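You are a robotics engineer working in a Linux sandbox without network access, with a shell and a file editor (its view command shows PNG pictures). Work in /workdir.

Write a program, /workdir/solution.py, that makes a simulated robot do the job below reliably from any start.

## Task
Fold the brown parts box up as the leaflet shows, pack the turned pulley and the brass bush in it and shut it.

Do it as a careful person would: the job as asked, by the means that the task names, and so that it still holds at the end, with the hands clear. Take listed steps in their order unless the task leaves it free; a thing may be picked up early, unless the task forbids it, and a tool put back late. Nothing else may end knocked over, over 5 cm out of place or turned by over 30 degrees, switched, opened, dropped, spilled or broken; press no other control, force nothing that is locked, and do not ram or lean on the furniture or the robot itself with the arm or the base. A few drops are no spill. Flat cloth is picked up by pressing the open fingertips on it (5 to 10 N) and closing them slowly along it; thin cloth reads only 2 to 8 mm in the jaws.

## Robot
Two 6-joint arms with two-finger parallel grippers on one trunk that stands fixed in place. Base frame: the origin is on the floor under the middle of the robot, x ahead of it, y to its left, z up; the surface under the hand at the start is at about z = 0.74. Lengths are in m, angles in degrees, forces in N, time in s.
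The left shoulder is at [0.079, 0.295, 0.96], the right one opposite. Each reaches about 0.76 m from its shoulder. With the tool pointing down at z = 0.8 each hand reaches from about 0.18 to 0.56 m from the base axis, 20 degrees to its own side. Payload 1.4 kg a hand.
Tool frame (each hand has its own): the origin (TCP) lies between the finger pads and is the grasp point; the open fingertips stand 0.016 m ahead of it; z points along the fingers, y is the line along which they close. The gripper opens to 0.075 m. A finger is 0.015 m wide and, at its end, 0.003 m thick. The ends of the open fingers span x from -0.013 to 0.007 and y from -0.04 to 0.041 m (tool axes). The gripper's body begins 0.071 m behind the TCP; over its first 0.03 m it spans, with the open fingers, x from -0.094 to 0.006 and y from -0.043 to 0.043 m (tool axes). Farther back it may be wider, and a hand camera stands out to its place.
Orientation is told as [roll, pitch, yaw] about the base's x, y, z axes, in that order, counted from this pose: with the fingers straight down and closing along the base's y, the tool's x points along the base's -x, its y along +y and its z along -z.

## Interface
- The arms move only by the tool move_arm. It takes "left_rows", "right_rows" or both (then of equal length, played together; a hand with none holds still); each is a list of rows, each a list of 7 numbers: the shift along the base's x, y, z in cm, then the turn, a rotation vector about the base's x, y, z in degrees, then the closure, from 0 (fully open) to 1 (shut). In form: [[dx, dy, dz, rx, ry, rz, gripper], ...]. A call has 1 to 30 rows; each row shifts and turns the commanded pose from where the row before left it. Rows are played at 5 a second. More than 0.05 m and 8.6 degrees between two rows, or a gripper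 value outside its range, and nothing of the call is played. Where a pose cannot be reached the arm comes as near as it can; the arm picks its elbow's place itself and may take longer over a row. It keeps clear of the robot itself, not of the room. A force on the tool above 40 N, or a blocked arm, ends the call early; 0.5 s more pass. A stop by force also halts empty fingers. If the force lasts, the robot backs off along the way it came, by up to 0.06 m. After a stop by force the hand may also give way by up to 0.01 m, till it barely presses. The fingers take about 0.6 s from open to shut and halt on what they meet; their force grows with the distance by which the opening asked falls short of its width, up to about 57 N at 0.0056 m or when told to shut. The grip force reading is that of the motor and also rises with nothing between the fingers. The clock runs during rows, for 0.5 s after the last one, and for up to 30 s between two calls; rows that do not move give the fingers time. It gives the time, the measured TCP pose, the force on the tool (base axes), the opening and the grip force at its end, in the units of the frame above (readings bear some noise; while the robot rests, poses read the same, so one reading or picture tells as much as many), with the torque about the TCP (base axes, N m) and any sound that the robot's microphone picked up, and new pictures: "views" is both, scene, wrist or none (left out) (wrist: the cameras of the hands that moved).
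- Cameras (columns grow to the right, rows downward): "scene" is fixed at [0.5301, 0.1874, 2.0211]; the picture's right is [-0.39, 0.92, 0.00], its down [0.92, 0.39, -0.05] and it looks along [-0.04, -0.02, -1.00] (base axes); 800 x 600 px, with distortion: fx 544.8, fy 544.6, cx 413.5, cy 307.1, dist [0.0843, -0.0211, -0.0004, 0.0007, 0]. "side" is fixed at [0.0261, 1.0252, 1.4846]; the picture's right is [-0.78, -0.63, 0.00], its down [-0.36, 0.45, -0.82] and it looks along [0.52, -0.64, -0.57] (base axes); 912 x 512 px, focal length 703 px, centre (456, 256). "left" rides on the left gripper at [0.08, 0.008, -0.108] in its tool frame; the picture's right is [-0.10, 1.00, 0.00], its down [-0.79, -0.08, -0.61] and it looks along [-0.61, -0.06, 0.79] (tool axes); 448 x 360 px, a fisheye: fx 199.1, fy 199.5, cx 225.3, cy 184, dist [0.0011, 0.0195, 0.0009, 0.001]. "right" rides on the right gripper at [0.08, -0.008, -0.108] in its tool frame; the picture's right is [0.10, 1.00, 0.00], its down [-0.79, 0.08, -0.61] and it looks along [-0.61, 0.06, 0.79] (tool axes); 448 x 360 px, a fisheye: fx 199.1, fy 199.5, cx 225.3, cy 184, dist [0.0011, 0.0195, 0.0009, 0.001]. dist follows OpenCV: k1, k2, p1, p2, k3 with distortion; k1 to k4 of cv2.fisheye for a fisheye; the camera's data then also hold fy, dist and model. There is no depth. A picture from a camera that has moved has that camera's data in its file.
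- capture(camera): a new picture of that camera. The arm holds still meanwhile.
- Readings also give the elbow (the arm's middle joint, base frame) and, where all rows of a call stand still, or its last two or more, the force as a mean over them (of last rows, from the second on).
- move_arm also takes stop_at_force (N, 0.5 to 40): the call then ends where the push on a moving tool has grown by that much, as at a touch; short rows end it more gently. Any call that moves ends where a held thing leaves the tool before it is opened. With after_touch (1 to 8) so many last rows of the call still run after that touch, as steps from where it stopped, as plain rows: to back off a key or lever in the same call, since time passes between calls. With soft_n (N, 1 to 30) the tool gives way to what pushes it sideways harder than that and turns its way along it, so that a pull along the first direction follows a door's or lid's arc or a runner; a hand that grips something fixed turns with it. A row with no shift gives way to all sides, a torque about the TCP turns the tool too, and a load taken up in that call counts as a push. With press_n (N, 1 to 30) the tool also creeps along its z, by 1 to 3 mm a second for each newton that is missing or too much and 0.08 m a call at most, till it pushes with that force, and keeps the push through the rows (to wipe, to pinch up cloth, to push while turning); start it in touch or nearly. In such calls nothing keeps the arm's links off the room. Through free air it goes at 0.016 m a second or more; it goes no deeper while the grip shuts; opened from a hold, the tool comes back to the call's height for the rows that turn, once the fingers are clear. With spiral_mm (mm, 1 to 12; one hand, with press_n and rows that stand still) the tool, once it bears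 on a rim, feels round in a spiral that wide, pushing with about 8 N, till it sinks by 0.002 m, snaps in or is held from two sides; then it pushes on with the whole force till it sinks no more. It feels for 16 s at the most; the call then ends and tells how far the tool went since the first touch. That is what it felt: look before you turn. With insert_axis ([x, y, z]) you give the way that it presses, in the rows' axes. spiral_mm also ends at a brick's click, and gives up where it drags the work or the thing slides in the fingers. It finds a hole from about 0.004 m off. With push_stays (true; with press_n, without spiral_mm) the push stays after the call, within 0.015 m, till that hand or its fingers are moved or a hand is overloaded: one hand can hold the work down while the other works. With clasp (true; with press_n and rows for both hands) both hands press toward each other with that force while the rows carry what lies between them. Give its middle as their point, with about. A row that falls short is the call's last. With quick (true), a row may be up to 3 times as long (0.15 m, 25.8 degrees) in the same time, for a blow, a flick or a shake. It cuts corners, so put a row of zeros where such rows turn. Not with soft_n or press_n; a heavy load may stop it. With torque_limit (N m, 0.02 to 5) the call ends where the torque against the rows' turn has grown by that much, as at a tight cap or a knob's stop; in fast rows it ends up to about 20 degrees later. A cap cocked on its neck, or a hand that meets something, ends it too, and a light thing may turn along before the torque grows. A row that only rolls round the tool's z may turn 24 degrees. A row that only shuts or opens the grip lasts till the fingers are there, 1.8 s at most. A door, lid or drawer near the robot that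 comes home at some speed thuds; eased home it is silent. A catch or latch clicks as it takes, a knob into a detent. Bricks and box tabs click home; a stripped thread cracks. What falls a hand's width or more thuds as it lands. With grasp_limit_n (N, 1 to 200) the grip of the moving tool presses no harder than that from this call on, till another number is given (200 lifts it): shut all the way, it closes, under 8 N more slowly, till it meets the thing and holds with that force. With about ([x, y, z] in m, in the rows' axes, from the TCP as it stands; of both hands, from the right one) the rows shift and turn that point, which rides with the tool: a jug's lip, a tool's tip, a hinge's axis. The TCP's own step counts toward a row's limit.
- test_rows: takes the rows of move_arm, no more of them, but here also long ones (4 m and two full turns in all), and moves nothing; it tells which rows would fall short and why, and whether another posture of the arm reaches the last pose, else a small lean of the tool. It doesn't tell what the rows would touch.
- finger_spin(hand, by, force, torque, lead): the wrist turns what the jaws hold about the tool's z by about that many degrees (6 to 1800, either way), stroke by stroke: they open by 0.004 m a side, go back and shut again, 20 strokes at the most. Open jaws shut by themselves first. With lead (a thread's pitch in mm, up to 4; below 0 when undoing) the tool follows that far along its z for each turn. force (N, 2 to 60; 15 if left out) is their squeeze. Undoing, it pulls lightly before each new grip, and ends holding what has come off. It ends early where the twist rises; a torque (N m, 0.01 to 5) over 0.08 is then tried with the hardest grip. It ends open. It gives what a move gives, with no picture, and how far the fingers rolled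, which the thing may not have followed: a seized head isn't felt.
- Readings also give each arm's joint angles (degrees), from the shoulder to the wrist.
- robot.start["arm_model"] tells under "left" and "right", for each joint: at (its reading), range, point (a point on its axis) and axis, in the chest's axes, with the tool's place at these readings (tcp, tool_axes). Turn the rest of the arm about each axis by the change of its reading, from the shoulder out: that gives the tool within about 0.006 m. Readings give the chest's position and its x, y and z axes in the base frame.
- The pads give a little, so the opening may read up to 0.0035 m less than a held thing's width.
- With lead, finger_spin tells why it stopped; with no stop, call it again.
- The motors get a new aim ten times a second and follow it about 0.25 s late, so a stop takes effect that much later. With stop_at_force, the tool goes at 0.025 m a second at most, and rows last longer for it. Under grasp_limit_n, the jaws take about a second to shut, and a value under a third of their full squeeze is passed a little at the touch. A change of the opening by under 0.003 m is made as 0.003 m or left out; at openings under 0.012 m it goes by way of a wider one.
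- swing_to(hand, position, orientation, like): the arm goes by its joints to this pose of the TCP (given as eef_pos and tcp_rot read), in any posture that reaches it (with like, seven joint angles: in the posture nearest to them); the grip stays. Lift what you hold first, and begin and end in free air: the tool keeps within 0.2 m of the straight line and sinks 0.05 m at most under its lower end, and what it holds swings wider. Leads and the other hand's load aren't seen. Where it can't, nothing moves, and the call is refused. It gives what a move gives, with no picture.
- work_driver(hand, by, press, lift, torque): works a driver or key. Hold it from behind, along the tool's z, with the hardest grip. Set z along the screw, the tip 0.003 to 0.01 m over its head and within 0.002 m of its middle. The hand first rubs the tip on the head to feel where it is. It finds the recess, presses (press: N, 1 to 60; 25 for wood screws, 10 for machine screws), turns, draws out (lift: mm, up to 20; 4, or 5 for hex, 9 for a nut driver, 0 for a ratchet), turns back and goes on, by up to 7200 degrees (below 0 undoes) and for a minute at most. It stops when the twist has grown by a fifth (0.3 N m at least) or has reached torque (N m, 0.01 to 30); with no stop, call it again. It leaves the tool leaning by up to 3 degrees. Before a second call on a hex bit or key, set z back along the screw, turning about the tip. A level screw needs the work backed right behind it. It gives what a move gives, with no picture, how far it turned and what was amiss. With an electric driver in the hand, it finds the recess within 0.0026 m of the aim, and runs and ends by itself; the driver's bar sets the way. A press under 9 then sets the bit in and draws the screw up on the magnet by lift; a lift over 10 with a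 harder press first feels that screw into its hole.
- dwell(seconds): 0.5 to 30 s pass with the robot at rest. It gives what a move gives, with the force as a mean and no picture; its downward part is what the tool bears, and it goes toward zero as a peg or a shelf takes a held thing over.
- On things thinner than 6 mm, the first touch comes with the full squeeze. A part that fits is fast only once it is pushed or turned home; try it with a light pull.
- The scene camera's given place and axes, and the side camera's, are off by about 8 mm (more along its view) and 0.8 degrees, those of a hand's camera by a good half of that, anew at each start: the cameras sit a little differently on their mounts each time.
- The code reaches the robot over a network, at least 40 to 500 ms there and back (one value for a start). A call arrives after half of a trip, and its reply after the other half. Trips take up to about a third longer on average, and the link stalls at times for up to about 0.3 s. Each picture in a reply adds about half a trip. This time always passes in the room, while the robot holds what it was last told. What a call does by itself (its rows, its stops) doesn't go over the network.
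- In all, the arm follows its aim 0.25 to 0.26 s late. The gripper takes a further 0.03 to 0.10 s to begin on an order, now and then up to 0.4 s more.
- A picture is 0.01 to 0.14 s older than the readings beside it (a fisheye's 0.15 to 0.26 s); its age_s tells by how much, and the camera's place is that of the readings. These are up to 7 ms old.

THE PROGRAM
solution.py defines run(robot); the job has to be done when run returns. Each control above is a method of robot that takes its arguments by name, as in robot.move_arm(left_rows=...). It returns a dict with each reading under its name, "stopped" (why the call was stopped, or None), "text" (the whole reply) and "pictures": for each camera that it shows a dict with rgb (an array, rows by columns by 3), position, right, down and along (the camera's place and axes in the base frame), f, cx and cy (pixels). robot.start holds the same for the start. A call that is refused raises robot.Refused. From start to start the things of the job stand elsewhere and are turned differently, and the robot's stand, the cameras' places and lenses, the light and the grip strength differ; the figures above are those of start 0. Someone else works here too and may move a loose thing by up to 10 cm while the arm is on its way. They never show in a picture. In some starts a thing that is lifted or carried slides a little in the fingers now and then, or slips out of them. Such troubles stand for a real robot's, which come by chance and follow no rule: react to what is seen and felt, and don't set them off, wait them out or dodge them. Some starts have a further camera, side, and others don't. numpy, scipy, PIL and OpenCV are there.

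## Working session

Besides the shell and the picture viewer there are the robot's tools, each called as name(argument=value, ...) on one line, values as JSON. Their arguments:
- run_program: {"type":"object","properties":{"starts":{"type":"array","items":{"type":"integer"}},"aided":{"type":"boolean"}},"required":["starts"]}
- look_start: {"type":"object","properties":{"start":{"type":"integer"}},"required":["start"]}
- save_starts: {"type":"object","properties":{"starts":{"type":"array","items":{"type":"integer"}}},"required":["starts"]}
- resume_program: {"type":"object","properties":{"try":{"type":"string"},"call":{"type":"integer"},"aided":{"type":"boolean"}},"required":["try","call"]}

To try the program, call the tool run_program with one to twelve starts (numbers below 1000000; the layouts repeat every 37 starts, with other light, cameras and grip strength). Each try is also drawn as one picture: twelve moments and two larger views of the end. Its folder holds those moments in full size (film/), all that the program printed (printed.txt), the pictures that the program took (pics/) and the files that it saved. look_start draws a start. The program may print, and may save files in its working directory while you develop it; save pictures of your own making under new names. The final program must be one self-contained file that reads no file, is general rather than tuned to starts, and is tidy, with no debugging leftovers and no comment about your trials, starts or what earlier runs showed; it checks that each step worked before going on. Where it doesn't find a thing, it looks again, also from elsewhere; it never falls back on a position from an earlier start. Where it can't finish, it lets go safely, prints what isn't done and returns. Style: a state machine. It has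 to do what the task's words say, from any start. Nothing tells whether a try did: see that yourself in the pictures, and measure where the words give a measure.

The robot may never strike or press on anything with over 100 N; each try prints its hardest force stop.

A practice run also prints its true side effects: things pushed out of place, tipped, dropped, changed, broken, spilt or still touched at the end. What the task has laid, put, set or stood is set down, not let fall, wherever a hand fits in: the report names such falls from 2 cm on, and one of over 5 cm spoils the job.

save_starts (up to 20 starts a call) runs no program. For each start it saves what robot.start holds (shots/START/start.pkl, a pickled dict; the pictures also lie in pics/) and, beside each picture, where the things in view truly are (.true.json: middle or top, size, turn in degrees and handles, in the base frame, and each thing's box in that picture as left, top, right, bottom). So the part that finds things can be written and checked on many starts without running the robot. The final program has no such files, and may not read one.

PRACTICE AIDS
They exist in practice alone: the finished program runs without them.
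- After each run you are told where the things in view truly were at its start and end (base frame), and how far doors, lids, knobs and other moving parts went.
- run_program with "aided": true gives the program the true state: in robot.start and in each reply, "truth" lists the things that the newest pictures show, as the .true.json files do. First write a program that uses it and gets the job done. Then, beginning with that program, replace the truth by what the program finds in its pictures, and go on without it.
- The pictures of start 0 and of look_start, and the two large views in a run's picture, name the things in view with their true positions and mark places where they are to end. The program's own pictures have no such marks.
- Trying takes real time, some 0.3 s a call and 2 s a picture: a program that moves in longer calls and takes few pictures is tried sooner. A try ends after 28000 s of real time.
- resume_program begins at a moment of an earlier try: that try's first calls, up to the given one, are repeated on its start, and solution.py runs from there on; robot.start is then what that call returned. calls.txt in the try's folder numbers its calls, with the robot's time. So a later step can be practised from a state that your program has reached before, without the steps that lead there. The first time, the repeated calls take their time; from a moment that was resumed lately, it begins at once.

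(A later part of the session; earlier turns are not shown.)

```bash
cd /workdir && cat src/h_hands.py
```

```text
# ---------------------------------------------------------------- looking and handling

class Hands:
    """What the robot can do at the box and with the parts."""

    def __init__(self, robot):
        self.room = Room()
        self.rig = Rig(robot, self.room)
        self.arms = self.rig.arms
        self.box = Tracker(self.arms)
        self.planner = self.station = None
        self.parts, self.packed, self.near_misses, self.futile = {}, {}, Counter(), []

    def go(self, hand, *poses, **options):
        self.rig.move(hand, [in_world(self.box.place, pose) for pose in poses], **options)

    def in_box(self, at):
        return (at - vec(*self.box.place[:2])) @ about_z(self.box.place[2])

    def reaches(self, hand, pose):
        return self.rig.margin_of(hand, in_world(self.box.place, pose)) > -4

    def tip(self, hand, point=TIP):
        return self.in_box(self.arms[hand].measured(point).at)

    def view(self, hand):
        return View(self.rig.picture(hand), self.arms[hand], View.AHEAD[self.room.on_table(View.AHEAD) > 10])

    def fly(self, hand, pose, rest=0):
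        self.mind_the_box()
        self.rig.fly(hand, pose, rest)

    def park(self, *hands):
        self.mind_the_box()
        for hand in hands:
            self.rig.park(hand)

    def mind_the_box(self):
        if self.box.place is not None:
            self.rig.clutter = np.vstack([self.box.points(), *(at + 20 * Z for at in self.parts.values())])

    def viewpoint(self, hand, at, tilts=(0, 15, 30), spin=0, lean=0):
        """The pose nearest to a world point that the hand can take."""
        arm = self.arms[hand]
        for near in sorted(at + grid(span(160, 32), span(224, 32), [0]), key=lambda near: norm(near - at)):
            for tilt in tilts:
                pose = outward(arm, near, tilt, spin, lean, 0)
                if self.rig.margin_of(hand, pose) > 15 and self.rig.apart(hand, pose) > 30:
                    return pose
        raise NoWay(f'the {hand} hand has no room to look')

    def look(self, hand, guesses=({},), at=vec(0, 30, 150)):
        """Finds the box from above a point of it, else from other places, else anywhere on the table."""
        views = []
        for shift in (0, 0, 0), (-60, 0, 50), (0, 0, 110):
            target = placed(self.box.place, [at])[0] + shift
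            target = np.maximum(target, (0, -np.inf, self.box.points()[:, 2].max() + 50))
            self.fly(hand, self.viewpoint(hand, target), 3)
            views.append(self.view(hand))
            if self.box.locate(views[-1], guesses):
                return
        last = self.box.place
        for self.box.place in self.box.search(views + [View(self.rig.picture('scene'))]):
            if any(self.box.locate(view, guesses) for view in views):
                return
        self.box.place = last
        raise Setback('the box does not show as expected')

    def above(self, hand, pose, height):
        """A world pose raised by a height, or by less where the arm's reach ends."""
        heights = np.linspace(height, .6 * height, 5)
        return raised(pose, max(heights, key=lambda z: min(self.rig.margin_of(hand, raised(pose, z)), 8)))

    def glance(self, hand, guesses):
        """Finds the box from where a hand is. A picture that surprises gives way to a second one."""
        place, angles = self.box.place, dict(self.box.angles)
        if self.box.locate(self.view(hand), guesses) and distance(self.box.place, place) < 12:
            return True
        self.box.place, self.box.angles = place, angles
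        self.rig.wait(1)
        return self.box.locate(self.view(hand), guesses)

    def approach(self, hand, pose, height=100, guesses=({},)):
        """Goes above a pose at the box and makes sure that the box is still in its place, unless it is being held."""
        before = self.box.place
        pose = self.above(hand, in_world(before, pose), height)
        self.fly(hand, pose, 3)
        if not self.glance(hand, guesses) and self.tip(other(hand))[2] > WALL_TOP + 10:
            self.look(hand)
            self.fly(hand, pose)
        if distance(self.box.place, before) > 25:
            raise Setback('the box has been moved')

    def hold(self, hand, pose, force=-18 * Z, height=100, guesses=({},)):
        self.approach(hand, pose, height, guesses)
        aim = self.come_down(hand, in_world(self.box.place, pose._replace(force=force)), 12)
        self.rig.move(hand, [raised(aim, 0, step=5), aim], rest=1)
        if norm((self.tip(hand) - pose.at) * (.5, .5, 1)) > 14:
            raise Setback(f'the {hand} hand has no hold on the box')

    def come_down(self, hand, pose, height):
        """Stops above a world pose, and gives the pose to aim at in order to arrive there."""
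        above = raised(pose, height, step=12)
        self.rig.move(hand, [above], rest=1)
        return shifted(pose, *np.clip(above.at - self.arms[hand].measured(pose.point).at, -5, 5) * (1, 1, 0))

    def withdraw(self, hand, length=70):
        """Takes the force off and draws the fingers back the way they point, or up if there is no room for that."""
        pose = self.arms[hand].aimed()
        ends = (pose._replace(at=pose.at + length * way, step=15) for way in (-pose.turn[:, 2], Z))
        self.rig.move(hand, [pose, max(ends, key=lambda end: min(self.rig.margin_of(hand, end), -8))])

    def let_go(self, hand):
        self.withdraw(hand)
        self.park(hand)

    # -------- moving the box

    def push_blank(self, goal):
        before = self.box.place
        (hand, tilt, spin), way, after = self.planner.push(before, goal, list(self.parts.values()), self.futile)
        poses = [outward(self.arms[hand], at, tilt, spin, opening=0)._replace(force=-2.5 * Z, step=10) for at in way]
        self.park(other(hand))
        self.fly(hand, self.above(hand, poses[0], 100), 3)
        if self.box.locate(self.view(hand), calibrate=True) and distance(self.box.place, before) > 12:
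            return
        self.futile.append(way[0])
        self.rig.move(hand, [raised(poses[0], 25, step=15), raised(poses[0], 0, step=5), *poses], rest=1)
        course = (way[-1] - way[-2]) / norm(way[-1] - way[-2])
        lag = np.clip((way[-1] - self.arms[hand].measured().at) @ course, 0, 25)
        if self.rig.margin_of(hand, farther := shifted(poses[-1], *lag * course)) > 5 < lag:
            self.rig.move(hand, [farther], rest=1)
        back = shifted(poses[-1], *-8 * course)
        self.rig.move(hand, [raised(back, 0), self.above(hand, back, 50)])
        self.box.place, self.box.anchor = after, None
        self.look(hand)
        if distance(self.box.place, before) > .4 * distance(after, before):
            self.futile.clear()

    def carry_box(self, goal):
        hand, sx, flip, places = self.planner.carry(self.box.place, goal, self.box.angles)
        self.park(other(hand))
        self.approach(hand, wall_pinch(sx, flip, 40), 80)
        self.go(hand, wall_pinch(sx, flip, 40))
        self.pinch_card(hand, wall_pinch(sx, flip))
        self.rig.move(hand, [in_world(place, wall_pinch(sx, flip, lift=1)) for place in places[1:]], rest=2)
        self.box.place = places[-1]
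        self.go(hand, wall_pinch(sx, flip, 25))
        self.rig.move(hand, [self.above(hand, in_world(self.box.place, wall_pinch(sx, flip, 25)), 60)])
        self.look(hand)

    def pinch_card(self, hand, pose):
        self.go(hand, pose, rest=3, grasp_limit_n=200)
        if not 1 < self.arms[hand].opening < 4.5:
            raise Setback(f'the {hand} hand has missed the card')

    def bring_to(self, station):
        """Pushes the flat blank, or carries the box by a side, to where both hands can do a stage's work."""
        self.station = None
        for _ in range(14):
            if self.planner.suits(station, self.box.place, self.near_misses[station]):
                self.station = station
                return
            self.near_misses[station] += distance(self.box.place, self.planner.places[station]) < 70
            walled = all(self.box.angles[fold.name] > 70 for fold in SIDES.values())
            (self.carry_box if walled else self.push_blank)(self.planner.places[station])
        raise Setback('the box does not get to its place')

    # -------- folding

    def poke(self, hand, fold, top, push, grow=0):
        """Lifts a flat panel by its cut edge till the crease keeps it a little off the table."""
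        self.go(hand, fold.beyond(11, 12, step=20), fold.beyond(7, 0), fold.beyond(7, 0, force=-3 * Z),
                fold.beyond(0, 0, force=-3 * Z - 2 * fold.out), fold.beyond(0, 0, force=-4 * Z - push * fold.out))
        lead = reached = 0
        for goal in top / 2, top * .8, *[top] * 5:
            poses = [fold.poke(angle, np.interp(angle, [33, 48], [push, 7]), min(1.5, angle / 15) + lead, grow)
                     for angle in sweep(reached, goal, 4)[1:]]
            self.go(hand, *poses, rest=1)
            at = self.tip(hand, poses[-1].point)
            radius, angle = fold.polar(at)
            if radius < fold.length - 15:
                self.go(hand, fold.pose(at + 2 * Z, fold.POKE_LEAN), fold.beyond(25, at[2] + 2, step=12))
                return False
            if angle > top - 2:
                break
            lead, reached = lead + .08 * (goal - angle), goal
        self.rig.wait(4)
        self.go(hand, fold.poke(top, 3, 0, grow), fold.poke(.75 * top, 2, 0, grow), fold.poke(.5 * top, 1, 0, grow),
                fold.beyond(25, .7 * fold.length * sin(top), step=12))
        return angle > top - 10

    def fold_over(self, hand, fold):
        """Folds a panel from where it is far enough over to spring back to its place, and looks at the result."""
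        start = self.box.angles[fold.name]
        self.park(hand)
        self.hold(other(hand), fold.holder, fold.holding)
        loose, self.box.angles = self.box.angles, {**self.box.angles, 'back wall': 0, 'lid': 0}
        if start < 25:
            self.approach(hand, fold.beyond(10, 0))
            any(self.poke(hand, fold, 33, fold.thrust + more) for more in (0, 2, 4))
            self.go(hand, fold.beyond(9, 7, fold.lean, step=10), fold.beyond(7, 0, fold.lean, -3 * Z), rest=1)
            start, error = 9, Z * np.clip(self.tip(hand, fold.push(0).point)[2] - .3, -3, 3)
            entry = [fold.beyond(6, 1, fold.lean), fold.push(start, load=0)]
        else:
            entry, error = [fold.push(start, load=0, gap=15)], 0
            self.approach(hand, entry[0], 60)
        angles = np.r_[np.arange(start, 40, 6), np.arange(max(start, 40), fold.end, 8), fold.end]
        poses = entry + [fold.push(angle, start) for angle in angles]
        self.go(hand, *(pose._replace(at=pose.at + error) for pose in poses), rest=1)
        self.rig.wait(8)
        self.go(hand, *(fold.push(angle, load=0) for angle in np.linspace(fold.end, .6 * fold.end - 14, 6)))
        self.box.angles = {**loose, fold.name: springs_back_to(fold.end)}
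        self.withdraw(hand)
        self.withdraw(other(hand))
        watcher = other(hand) if fold.end > 120 else hand
        self.park(other(watcher))
        self.look(watcher, between({fold.name: (0, 112)}), fold.hinge - 70 * fold.out + 150 * Z)
        return self.box.angles[fold.name]

    def turn_ear(self, sx, sy):
        """Turns an ear past its place, with a new pinch where the wrist's range ends, and looks at the result."""
        hand, name, holder = SIDE_NAME[sx], ear_name(sx, sy), ear_holder(sx, sy)
        guesses = between({name: (-40, 104)}, 8)
        self.park(hand)
        self.hold(other(hand), holder, -8 * Z, guesses=guesses)
        while (start := self.box.angles[name]) < EAR_IN:
            angles = sweep(start, 148 if sy > 0 else 140, 4)
            counts = {flip: np.cumprod([self.reaches(hand, ear_pinch(sx, sy, angle, flip)) for angle in angles]).sum()
                      for flip in (1, -1)}
            flip = max(counts, key=counts.get)
            end = angles[max(counts[flip] - 1, 0)]
            rest = springs_back_to(end)
            if rest < max(start, 0) + 5:
                raise NoWay(f'the {hand} hand cannot turn the {name}')
            self.approach(hand, ear_pinch(sx, sy, start, flip, 45), 75)
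            self.go(hand, ear_pinch(sx, sy, start, flip, 45))
            self.go(other(hand), holder._replace(force=-18 * Z))
            self.pinch_card(hand, ear_pinch(sx, sy, start, flip))
            self.go(hand, *(ear_pinch(sx, sy, angle, flip) for angle in sweep(start, end, 7)), rest=1)
            self.rig.wait(8)
            self.box.angles[name] = rest
            self.go(hand, *(ear_pinch(sx, sy, angle, flip) for angle in sweep(end, rest, 7)),
                    ear_pinch(sx, sy, rest, flip, side=92))
            self.go(hand, ear_pinch(sx, sy, rest, flip, 25, side=90))
            self.go(other(hand), holder)
            self.go(hand, ear_pinch(sx, sy, rest, flip, 25, 50, side=90))
        self.withdraw(other(hand))
        self.park(hand)
        self.approach(other(hand), holder, guesses=guesses)
        return self.box.angles[name]

    # -------- the parts

    def spot_part(self, view, part, middle, reach):
        """The part's place if it shows clearly in this view."""
        def allowed(points):
            return (self.room.on_table(points) > 5) & (self.room.from_leaflet(points) > 30)

        at, clarity = find_part(view, part, middle, reach, allowed)
        return at if clarity > .37 else None

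    def find(self, part):
        """Looks for a part where it was last seen, then over the table's right half and the box."""
        spots = [self.parts[part.name]] if part.name in self.parts else []
        self.park('left')
        for at in spots + [vec(350, -250), vec(520, -200), vec(400, 0), vec(280, -100)]:
            self.fly('right', self.viewpoint('right', at + Z * max(150, self.box.points()[:, 2].max() + 40)), 3)
            found = self.spot_part(self.view('right'), part, at, 170)
            if found is not None:
                self.parts[part.name] = found
                return found
        self.parts.pop(part.name, None)
        raise Setback(f'the {part.name} is nowhere to be seen')

    def inside(self, at):
        return bool(np.all(abs(self.in_box(at)[:2]) < (75, 45)))

    def grip_in_box(self, part):
        """The pose, if there is one, in which the fingers fit between a part, the walls and the other part."""
        at, opening = self.in_box(self.parts[part.name]), part.flange + 10
        for heading, room in (0, 54 - abs(at[1] - 2)), (90, 88 - abs(at[0])):
            pose = part_in_box(part, at, heading=heading)._replace(opening=opening)
            tips = at + np.outer((-.5, .5), pose.turn[:, 1] * opening)
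            if room > opening / 2 + 17 and all(norm(tips - taken).min() > 36 for taken in self.packed.values()):
                return in_world(self.box.place, pose)
        return None

    def other_things(self, part):
        return np.vstack([self.box.points(), *(at for name, at in self.parts.items() if name != part.name)])

    def grip_for(self, part, tilts):
        """The first tilt with which the open fingers reach a part, and the pose that is clearest of other things."""
        at, others = self.parts[part.name], self.other_things(part)
        heading = azimuth(self.arms['right'], at)
        if self.inside(at) and (pose := self.grip_in_box(part)):
            return PACKING_TILT, pose
        at = at + X * np.clip(TRUNK_FRONT + 35 - at[0], 0, 6)
        for tilt in tilts if at[0] - part.flange / 2 > TRUNK_FRONT else ():
            poses = [round_part(at, part.grip, heading + spin, tilt) for spin in (0, 25, -25, 50, -50, 80, -80)]
            poses = [pose for pose in poses if min(self.rig.margin_of('right', raised(pose, z)) for z in (0, 60)) > 5]
            if poses:
                return tilt, max(poses, key=lambda pose: min(45, *(
                    norm(others - pose.at - y * pose.turn[:, 1]).min() for y in (-42, 42))))
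        return None, None

    def close_on(self, hand, part, pose, squeeze):
        self.rig.move(hand, [pose], rest=1)
        self.rig.move(hand, [pose._replace(opening=0)], rest=4, grasp_limit_n=20)
        self.rig.move(hand, [pose._replace(opening=0)], rest=1, grasp_limit_n=squeeze)
        if abs(self.arms[hand].opening - part.width) > 5 and abs(self.arms[hand].opening - part.flange) > 3:
            raise Setback(f'the fingers have missed the {part.name}')

    def fetch_plan(self, part):
        """The hand and the poses that take a part to a free place nearby which is well in the right hand's reach."""
        def way(heading, tilt):
            grip = round_part(at, 8, heading, tilt)
            return [*(shifted(grip, *-back * grip.turn[:, 2]) for back in (70, 35)), grip,
                    round_part(goal, 8, heading, tilt), round_part(goal, 60, heading, .7 * tilt)]

        def margin(plan):
            return min(self.rig.margin_of(plan[0], pose) for pose in plan[1])

        at = self.parts[part.name]
        goals = at + 80 * about_z(np.arange(0, 360, 15))[..., 0]
        merits = (self.planner.reach('right', goals, PACKING_TILT), cKDTree(self.other_things(part)).query(goals)[0],
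                  self.room.on_table(goals))
        goal = goals[np.argmax(np.minimum(merits, 50).sum(0))]
        ways = [way(heading, tilt) for heading in range(-90, 91, 15) for tilt in (-34, -20, 5, 25, 42)]
        plan = max(product(HANDS, ways), key=margin)
        if margin(plan) < -8:
            raise Setback(f'the {part.name} is out of reach')
        return plan

    def fetch(self, part):
        """Draws a part out that lies too far off for the right hand, or under the trunk's edge."""
        hand, (entry, _, grip, end, above) = self.fetch_plan(part)
        self.park(other(hand))
        self.fly(hand, entry)
        self.close_on(hand, part, grip, 20)
        self.rig.move(hand, [raised(grip, 6, opening=0), raised(end, 6, opening=0), end._replace(opening=0)], rest=1)
        self.rig.move(hand, [end], rest=2, grasp_limit_n=200)
        self.rig.move(hand, [above])
        self.parts[part.name] = end.at * (1, 1, 0)

    def pick(self, part, tilts):
        for _ in range(5):
            self.find(part)
            tilt, pose = self.grip_for(part, tilts)
            if pose is None:
                self.fetch(part)
                continue
            self.fly('right', raised(pose, 60), 3)
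            found = self.spot_part(self.view('right'), part, pose.at, 130)
            if found is not None and norm(found - self.parts[part.name]) < 9:
                break
        else:
            raise Setback(f'the {part.name} does not stay in its place')
        pose = self.come_down('right', pose, 20)
        self.close_on('right', part, pose, 200)
        self.rig.carrying = True
        del self.parts[part.name]
        return tilt, pose._replace(opening=0)

    def set_down(self, part, start, end, height):
        """Carries the held part from one world pose to another at a height, and lets it go there."""
        arm = self.arms['right']
        self.rig.move('right', [raised(start, height, step=15)])
        self.rig.move('right', [raised(end, height + start.at[2] - end.at[2], step=25)], rest=1)
        if arm.opening < part.width - 8:
            raise Setback(f'the {part.name} has slipped out of the fingers')
        end = self.come_down('right', end, 15)
        self.rig.move('right', [end._replace(force=-1.5 * Z, step=4)], rest=1)
        self.rig.carrying = False
        opening = arm.opening + 12
        self.rig.move('right', [end._replace(opening=opening)], rest=2)
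        self.rig.move('right', [raised(end, height, opening=opening, step=15)])
        self.parts[part.name] = end.at * (1, 1, 0)

    def put_aside(self, part, area):
        tilt, start = self.pick(part, (PACKING_TILT, 5, 25, -10, 35, -20, -28, 42, 48))
        spot = self.planner.spot(area, start.at, tilt, self.parts.values())
        self.set_down(part, start, outward(self.arms['right'], spot + part.grip * Z, tilt, opening=0), 30)
```

```bash
cd /workdir && cat src/g_plan.py src/e_rig.py
```

```text
# ---------------------------------------------------------------- where to work

Station = namedtuple('Station', 'usual moments angles swing', defaults=((0,),))
STANDING = {'left side': 90, 'right side': 90}
WALLED = {name: 90 for name in NAMES if name.endswith(('side', 'ear'))}
ROLLED = {'front wall': 90, 'wall top': 82, 'inner wall': 98}


def stations():
    """For each stage: the box's usual place, the hands' most awkward poses there, how the box is folded, and the
    turns through which it arrives."""
    def both(worker, holder, poses):
        return [{worker: pose, other(worker): holder} for pose in poses]

    def folding(folds):
        return [moment for hand, fold in folds.items() for moment in both(hand, fold.holder, fold.key_poses())]

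    def turning(sx, sy):
        grips = ((1, -20, 0), (1, 25, 0), (1, 148, 0), (1, 88, 50)) if sy > 0 else (
            (1, -20, 0), (1, 0, 0), (1, 70, 0), (1, 40, 50), (-1, 35, 0), (-1, 140, 0), (-1, 84, 50))
        poses = [ear_pinch(sx, sy, angle, sx * flip, lift=lift) for flip, angle, lift in grips]
        moments = both(SIDE_NAME[sx], ear_holder(sx, sy), poses) + [{SIDE_NAME[-sx]: raised(ear_holder(sx, sy), 60)}]
        return Station(vec(385, 0, -90), moments, STANDING)

    def pinching(name, usual):
        poses = [pose for turn in TURNS if turn.name == name for pose in turn.key_poses()]
        return Station(usual, both('left', TOP_HOLDER, poses), WALLED | ROLLED | {'back wall': WALL_AT_REST})

    front = (both('right', INNER_WALL.holder, [INNER_WALL.beyond(15, 0), FRONT_START, *FRONT_WALL.key_poses()[1:]])
             + both('right', ROLL_HOLDER, [ROLL_UP[0], ROLL_OVER[4], astride(9, 0)])
             + [{'left': shifted(ROLL_HOLDER, -35, 0, 0)}])
    back = both('left', ON_THE_ROLL, [shifted(UNDER_THE_FLAP, 0, 35, z) for z in (0, 60)]
                + [flat_lid_push(angle) for angle in (30, WALL_UP)])
    lid = (folding({'left': FLAP}) + both('left', TOP_HOLDER, [
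        flap_pinch(0, 50, 30, 25), flap_pinch(50, 50, 0), shifted(lid_push(10, 0), 0, 55, 0), lid_push(88, 40)])
           + both('right', BACKSTOP, [Tuck(55, 116).both(), Tuck(90, 90).rear_only(0, 40, NO_FORCE)])
           + [{'right': pose} for pose in (OFF_THE_TOP, BEFORE_TUCK)]
           + [{'right': part_in_box(part, part.slot)} for part in PARTS])
    return {'sides': Station(vec(385, 0, -90), folding(SIDES), {}),
            **{ear_name(*ear): turning(*ear) for ear in EARS},
            'front': Station(vec(360, -60, 0), front, WALLED, (-60, -40, -20, 0)),
            'back wall': Station(vec(355, -65, 0), back, WALLED | ROLLED | {'back wall': 10}),
            'right wing': pinching('right wing', vec(365, -110, 15)),
            'left wing': pinching('left wing', vec(430, -65, -8)),
            'flap': pinching('flap', vec(355, -65, 0)),
            'lid': Station(vec(355, -65, 0), lid, WALLED | ROLLED)}


STATIONS = stations()


def compose(places, offsets):
    """Places after moves that are given in the box frame."""
    return places + dot(about_z(places[..., 2]), offsets[..., None, :])


def from_column(points):
    """How far points are from the column that carries the trunk."""
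    return np.maximum(points[..., 0] - 90, abs(points[..., 1]) - 130)


def push_choices():
    """Pushes of one fingertip on the flat blank's edge: the fingertip's way, and the blank's moves along it."""
    def covered(out, along):
        return on_blank(BLANK, RIM + out * RIM_OUT + along * cross(Z, RIM_OUT)) >= 0

    free = covered(-4, 11) & covered(-4, -11) & (norm(RIM_OUT) > 0)
    for out, along in product((6, 16, 30), (-12, 0, 12)):
        free &= ~covered(out, along)
    ways, moves, gyration = [], [], 135
    for point, out in zip(RIM[free][::3] * (1, 1, 0), RIM_OUT[free][::3]):
        for slant, length in product((-12, 0, 12), (35, 70, 120, 170)):
            direction, lever = about_z(slant) @ -out, point - BLANK_MIDDLE
            rate = cross(lever, direction)[2] / gyration ** 2 + 1e-6
            pivot = BLANK_MIDDLE + cross(Z, direction) / rate
            turns = np.degrees(np.linspace(0, length, 5) * np.sign(rate) / norm(point - pivot))
            moves.append(pivot - about_z(turns) @ pivot + turns[:, None] * Z)
            ways.append([point + 20 * out, *placed(moves[-1], [point + out])[:, 0]])
    return np.array(ways), np.array(moves), RIM[free][::5]


class Planner:
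    """Chooses places for the box and the parts, and ways to get them there."""

    OFFSETS = grid(span(140, 20), span(180, 20), span(50, 10))
    WAYS, MOVES, EDGE = push_choices()
    STANCES = [(hand, tilt, spin) for tilt in (0, 18, 35, -22) for spin in (0, 65, -65) for hand in HANDS]

    def __init__(self, rig, room):
        self.rig, self.room = rig, room
        self.shunned = {name: [] for name in STATIONS}
        self.places = {name: self.best_place(name) for name in STATIONS}
        self.stances = np.zeros(room.SHAPE, int)
        for bit, (hand, tilt, spin) in enumerate(self.STANCES):
            self.stances |= (self.reach(hand, room.cells, tilt, spin) > 12).reshape(room.SHAPE) << bit

    def best_place(self, name):
        places = STATIONS[name].usual + self.OFFSETS
        return places[np.argmin(self.shortfall(name, places) + .04 * distance(self.OFFSETS, 0))]

    def shun(self, name, place):
        """Gives up a place at which a hand has lacked room."""
        self.shunned[name].append(place)
        self.places[name] = self.best_place(name)

    def reach(self, hand, points, tilt, spin=0):
        """The margin of a hand that faces away from its shoulder with its tip at these points."""
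        R = about_z(azimuth(self.rig.arms[hand], points)) @ rotation(-Y * tilt) @ pointing(spin)
        return self.rig.margin(hand, points - R @ TIP, R)[0]

    def margin(self, hand, pose, places):
        R = about_z(places[:, 2]) @ pose.turn
        return self.rig.margin(hand, placed(places, [pose.at])[:, 0] - R @ pose.point, R)

    def shortfall(self, name, places):
        """By how many mm a stage's work lacks room at each of these places."""
        station, reach, apart = STATIONS[name], np.inf, np.inf
        for moment in station.moments:
            margins, balls = zip(*(self.margin(hand, pose, places) for hand, pose in moment.items()))
            reach = np.minimum(reach, np.min(margins, 0))
            apart = np.minimum(apart, gap_between(*balls)) if len(balls) == 2 else apart
        touched = [pose.at for moment in station.moments for pose in moment.values() if pose.at[2] < 8]
        footing = self.room.on_table(placed(places, touched + [vec(-30, 30), vec(30, 30)])).min(1)
        card = placed(places, np.vstack(placed(grid([0], [0], station.swing), card_points(station.angles, 40))))
        near = np.concatenate([card, placed(places, folded('left wing', [vec(-147, 200)], station.angles))], 1)
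        trunk = np.where(near[..., 2] > 15, near[..., 0] - TRUNK_FRONT, from_column(near)).min(1)
        lacks = (12 - reach, 22 - apart, 25 - footing, 20 - self.room.from_leaflet(card).min(1), 15 - trunk,
                 *(45 - distance(places, place) for place in self.shunned[name]))
        return sum(np.maximum(lack, 0) for lack in lacks)

    def suits(self, name, place, lenience=0):
        here, there = self.shortfall(name, np.array([place, self.places[name]]))
        return here < there + 8 + 2 * lenience and distance(place, self.places[name]) < 35 + 6 * lenience

    def stances_for(self, ways):
        """The stances, as bits, that can push along these ways. Fingers that point along their way would dig in."""
        bits = np.bitwise_and.reduce(self.room.lookup(self.stances, ways), -1)
        course = np.diff(ways, axis=-2)
        outward_share = {hand: cos(atan2(course[..., 1], course[..., 0]) - azimuth(arm, ways[..., 1:, :]))
                         for hand, arm in self.rig.arms.items()}
        for bit, (hand, tilt, _) in enumerate(self.STANCES):
            bits &= ~(((tilt * outward_share[hand]).max(-1) > 9) << bit)
        return bits

    def push(self, place, goal, parts, futile):
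        """The first of a row of pushes that takes the flat blank to a goal: stance, fingertip's way, next place."""
        def leeway(places):
            edge = placed(places, self.EDGE)
            room = [self.room.from_leaflet(edge) - 25, from_column(edge) - 10, *(norm(edge - at) - 50 for at in parts)]
            return np.minimum(np.min(room, (0, -1)), self.room.on_table(placed(places, [BLANK_MIDDLE]))[..., 0] - 90)

        beam, firsts, best = place[None], None, (np.inf, None)
        least = min(0, leeway(place) - 3)
        for depth in range(7):
            tips = placed(beam, self.WAYS.reshape(-1, 3)).reshape(len(beam), *self.WAYS.shape)
            stances = self.stances_for(tips)
            good = (stances > 0) & (self.room.on_table(tips).min(-1) > 15)
            for at in parts:
                good &= norm(tips - at).min(-1) > 55
            for at in futile:
                good &= norm(tips[..., 0, :] - at) > 25
            origin, choice = np.nonzero(good)
            places = compose(beam[origin, None], self.MOVES[choice][:, [2, 4]])
            cost = distance(places[:, 1], goal) + np.where(leeway(places).min(1) < least, np.inf, 0)
            order = np.argsort(cost)[:np.isfinite(cost).sum()]
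            if not len(order):
                break
            keep = order[np.sort(np.unique(np.rint(places[order, 1] / (30, 30, 10)), True, axis=0)[1])[:25]]
            if firsts is None:
                openers = [(stances[0, k], tips[0, k], after) for k, after in zip(choice, places[:, 1])]
            beam, firsts = places[keep, 1], keep if firsts is None else firsts[origin[keep]]
            best = min(best, (cost[keep[0]] + 20 * depth, firsts[0]), key=lambda entry: entry[0])
            if cost[keep[0]] < 20:
                break
        if best[1] is None:
            raise Setback('there is no way to push the blank')
        bits, way, after = openers[best[1]]
        return self.STANCES[int(bits & -bits).bit_length() - 1], way, after

    def route(self, place, goal, angles):
        """Places on the way to a goal, bent to the right as far as the card needs to clear the leaflet."""
        count = int(distance(place, goal) / 12) + 2
        bulge = np.minimum(1, 2 - abs(np.linspace(-2, 2, count)))[:, None] * -Y
        routes = way_between(place, goal, count) + np.multiply.outer((0, 25, 50, 75, 100), bulge)
        gaps = self.room.from_leaflet(placed(routes, card_points(angles))).min(-1)
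        return routes[np.argmax(np.minimum(gaps.min(1), min(45, *gaps[0, [0, -1]])))]

    def carry(self, place, goal, angles):
        """The grip on a side wall that takes the box farthest toward a goal, and the places on the way."""
        places = self.route(place, goal, angles)
        best = None
        for hand, sx, flip in product(HANDS, (-1, 1), (1, -1)):
            margin = np.minimum(*(self.margin(hand, wall_pinch(sx, flip, lift=lift), places)[0] for lift in (0, 40)))
            count = np.cumprod(margin > 3).sum()
            if count > 1 and (best is None or (count, margin[:count].min()) > best[0]):
                best = (count, margin[:count].min()), (hand, sx, flip, places[:count])
        if best is None:
            raise Setback('no hand reaches a side of the box')
        return best[1]

    def work_area(self, place):
        """Points that the card or a fingertip will pass."""
        points = []
        for name, station in STATIONS.items():
            points += [*placed(self.route(place, self.places[name], station.angles), card_points(station.angles)),
                       placed(self.places[name], [pose.at for moment in station.moments for pose in moment.values()])]
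            place = self.places[name]
        return cKDTree(np.vstack(points) * (1, 1, 0))

    def spot(self, area, origin, tilt, others):
        """A place on the table where a part is out of the way."""
        cells = self.room.cells
        cells = cells[(self.room.on_table(cells) > 40) & (cells[:, 0] > 210) & (cells[:, 1] < 50)]
        good = (self.reach('right', cells, tilt) > 12) & (self.reach('right', cells, PACKING_TILT) > 25)
        for at in others:
            good &= norm(cells - at) > 75
        cells = cells[good]
        if not len(cells):
            raise Setback('there is no room for the parts')
        return cells[np.argmax(np.minimum(area.query(cells)[0], 100) + np.minimum(self.room.on_table(cells), 70) / 2
                               - .04 * norm(cells - origin))]


# ---------------------------------------------------------------- moving

def raised(pose, height, **changes):
    return pose._replace(at=pose.at + height * Z, force=NO_FORCE, **changes)


def shifted(pose, *shift):
    return pose._replace(at=pose.at + shift)


def azimuth(arm, at):
    return atan2(at[..., 1] - arm.root[1], at[..., 0] - arm.root[0])


def outward(arm, at, tilt=0, spin=0, lean=0, opening=None):
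    """A world pose in which the hand faces away from its shoulder, or is spun or leant from there."""
    heading = azimuth(arm, at)
    ahead, aside = about_z(heading).T[:2]
    turn = rotation(cross(ahead, Z) * tilt) @ pointing(heading + spin, lean, aside)
    return Pose(at, turn, opening)


class Rig:
    """Plays the moves of both arms and finds free ways for them."""

    def __init__(self, robot, room):
        self.robot, self.room = robot, room
        self.arms = {hand: Arm(hand, robot.start) for hand in HANDS}
        self.carrying, self.heard, self.slack = False, '', set()
        self.clutter = np.empty((0, 3))

    def take(self, reply):
        for arm in self.arms.values():
            arm.read(reply)
        self.heard += ''.join(line for line in reply['text'].splitlines() if line.startswith('heard'))
        if reply.get('stopped'):
            self.slack = set(HANDS)
            for arm in self.arms.values():
                arm.forget_command()
        return reply

    def play(self, hand, steps, rest=0, resumes=4, **options):
        """Sends steps as rows. A hand whose command a stop has reset takes up its last aim again."""
        arm, steps = self.arms[hand], steps + steps[-1:] * rest
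        hands, self.slack = self.slack | {hand}, set()
        rows, origins = {name: [] for name in hands}, []
        for number, step in enumerate(steps):
            moves = {name: self.arms[name].row(step if name == hand else self.arms[name].aim) for name in hands}
            parts = int(max(max(norm(move[:3]) / 4.9, norm(move[3:]) / 8.5) for move in moves.values())) + 1
            origins += [number] * parts
            for name, move in moves.items():
                grip = float(np.clip(1 - self.arms[name].aim.opening / FULL_OPENING, 0, 1))
                rows[name] += [[*map(float, move / parts), grip]] * parts
        for first in range(0, len(origins), 30):
            chunk = {name + '_rows': rows[name][first:first + 30] for name in hands}
            reply = self.take(self.robot.move_arm(**chunk, views='none', **options))
            if reply['stopped']:
                nearest = min(origins[first:first + 30], key=lambda number: norm(steps[number].joints - arm.joints))
                arm.aim = steps[nearest]
                if 'held thing' in reply['stopped'] and self.carrying:
                    raise Setback('the part slipped out of the fingers')
                if 'held thing' not in reply['stopped'] or not resumes:
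                    raise Setback(reply['stopped'])
                return self.play(hand, steps[nearest:], 0, resumes - 1, **options)
            if 'out of reach' in reply['text']:
                self.resync(hand)
                raise NoWay(f'the {hand} arm fell short')

    def resync(self, hand):
        """Makes the robot's command and this program's record of it agree again, if need be a little farther out."""
        arm = self.arms[hand]
        for shift in (0, 0, 0), (15, 0, 5), (30, 0, 20), (0, 0, 40):
            position, R = arm.reading[0] + shift, arm.reading[1]
            S = R @ DOWN
            angles = atan2(S[2, 1], S[2, 2]), atan2(-S[2, 0], np.hypot(*S[:2, 0])), atan2(S[1, 0], S[0, 0])
            arm.command, arm.heading_on = (position, R), np.zeros(6)
            arm.aim = arm.aim._replace(joints=arm.solve(position, R, arm.joints, arm.chain)[0], force=NO_FORCE)
            with suppress(self.robot.Refused):
                return self.take(self.robot.swing_to(hand=hand, position=((position + TABLE_TOP) / 1e3).tolist(),
                                                     orientation=list(map(float, angles))))
        arm.aim = arm.aim._replace(joints=arm.joints)
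        arm.forget_command()

    def move(self, hand, poses, rest=0, **options):
        self.play(hand, self.arms[hand].steps(poses), rest, **options)

    def wait(self, seconds):
        self.take(self.robot.dwell(seconds=seconds))

    def picture(self, camera):
        return self.robot.capture(camera=camera)['pictures'][camera]

    def margin(self, hand, tcp, R):
        """How many mm TCP poses are from the arm's limits, the trunk and the leaflet; and the balls round the arm."""
        _, balls, margin = self.arms[hand].posture(tcp, R)
        return np.minimum(margin, self.room.gap(balls) - 10), balls

    def margin_of(self, hand, pose):
        return self.margin(hand, pose.at - pose.turn @ pose.point, pose.turn)[0]

    def partner_balls(self, hand):
        partner = self.arms[other(hand)]
        return partner.unfold(*partner.command)[1]

    def apart(self, hand, pose):
        balls = self.margin(hand, pose.at - pose.turn @ pose.point, pose.turn)[1]
        return gap_between(balls, self.partner_balls(hand))

    def clearance(self, hand, way):
        """The least distance to the other arm, the room and the clutter at each of these joint angles."""
        tcp, R = map(np.array, zip(*(self.arms[hand].true(joints)[:2] for joints in way)))
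        margin, balls = self.margin(hand, tcp, R)
        apart = gap_between(balls, self.partner_balls(hand)) - 10
        tips = np.stack([tcp + R @ (TIP + (0, y, 0)) for y in (-38, 0, 38)], 1)
        lowest = np.concatenate([tips, balls[:, 1:9], balls[:, 10:12]], 1)
        floor = lowest[..., 2].min(1) - 10
        if len(self.clutter):
            floor = np.minimum(floor, norm(lowest[:, :, None] - self.clutter).min((1, 2)) - 15)
        return np.minimum(np.minimum(margin + 10, apart), floor)

    def fly(self, hand, pose, rest=0):
        """Goes to a world pose in free air: up, across by the joints, and down."""
        arm = self.arms[hand]
        start, end = arm.aim.joints, arm.joints_for(pose)
        enough = min(25, *self.clearance(hand, [start, end]) - 4)
        best = -np.inf, None
        for vias in self.detours(arm, arm.aimed(pose.point), pose, start, end):
            stops = [start, *vias, end]
            way = [a + (b - a) * part for a, b in zip(stops, stops[1:]) if abs(b - a).max() > .01
                   for part in np.linspace(0, 1, int(abs(b - a).max() / 6) + 2)[1:]] or [end]
            best = max(best, (self.clearance(hand, way).min(), way), key=lambda entry: entry[0])
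            if best[0] >= enough:
                break
        if best[0] < min(enough, 5):
            raise NoWay(f'the {hand} hand finds no free way')
        openings = [arm.aim.opening] * (len(best[1]) // 3) + [arm.aim.opening if pose.opening is None else pose.opening]
        self.play(hand, [Step(joints, openings[min(k, len(openings) - 1)], NO_FORCE, pose.point)
                         for k, joints in enumerate(best[1])], rest)

    def detours(self, arm, here, there, start, end):
        """Lists of joint angles to pass on the way, the shortest first."""
        def joints(pose, near=None):
            margin = arm.posture(pose.at - pose.turn @ pose.point, pose.turn)[2]
            return [arm.joints_for(pose, near)] if margin > 0 else []

        yield []
        spin = np.eye(6)[5] * (end[5] - start[5])
        for height in 110, 170, 240, 310:
            up, down = (joints(raised(pose, max(0, height - pose.at[2])), near) or [near]
                        for pose, near in ((here, start), (there, end)))
            yield from (up + down, up + [up[0] + spin] + down, up + [down[0] - spin] + down)
            for x, share in product((270, 340), (.5, 1, 0)):
                at = vec(x, here.at[1] + share * (there.at[1] - here.at[1]), height + 30)
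                yield up + joints(outward(arm, at, 10)) + down

    def park(self, hand):
        """Takes a hand to its own side, as far from the work as the leaflet allows."""
        def merit(pose):
            away = norm((self.clutter - pose.at)[:, :2]).min(initial=200)
            return min(self.margin_of(hand, pose), 40) + .15 * away - .05 * pose.at[2] - .02 * abs(pose.at[1])

        side = 1 if hand == 'left' else -1
        self.fly(hand, max((outward(self.arms[hand], vec(x, side * y, z), opening=0) for z in (170, 290)
                            for x, y in ((290, 300), (250, 350), (240, 420), (200, 490))), key=merit))
```

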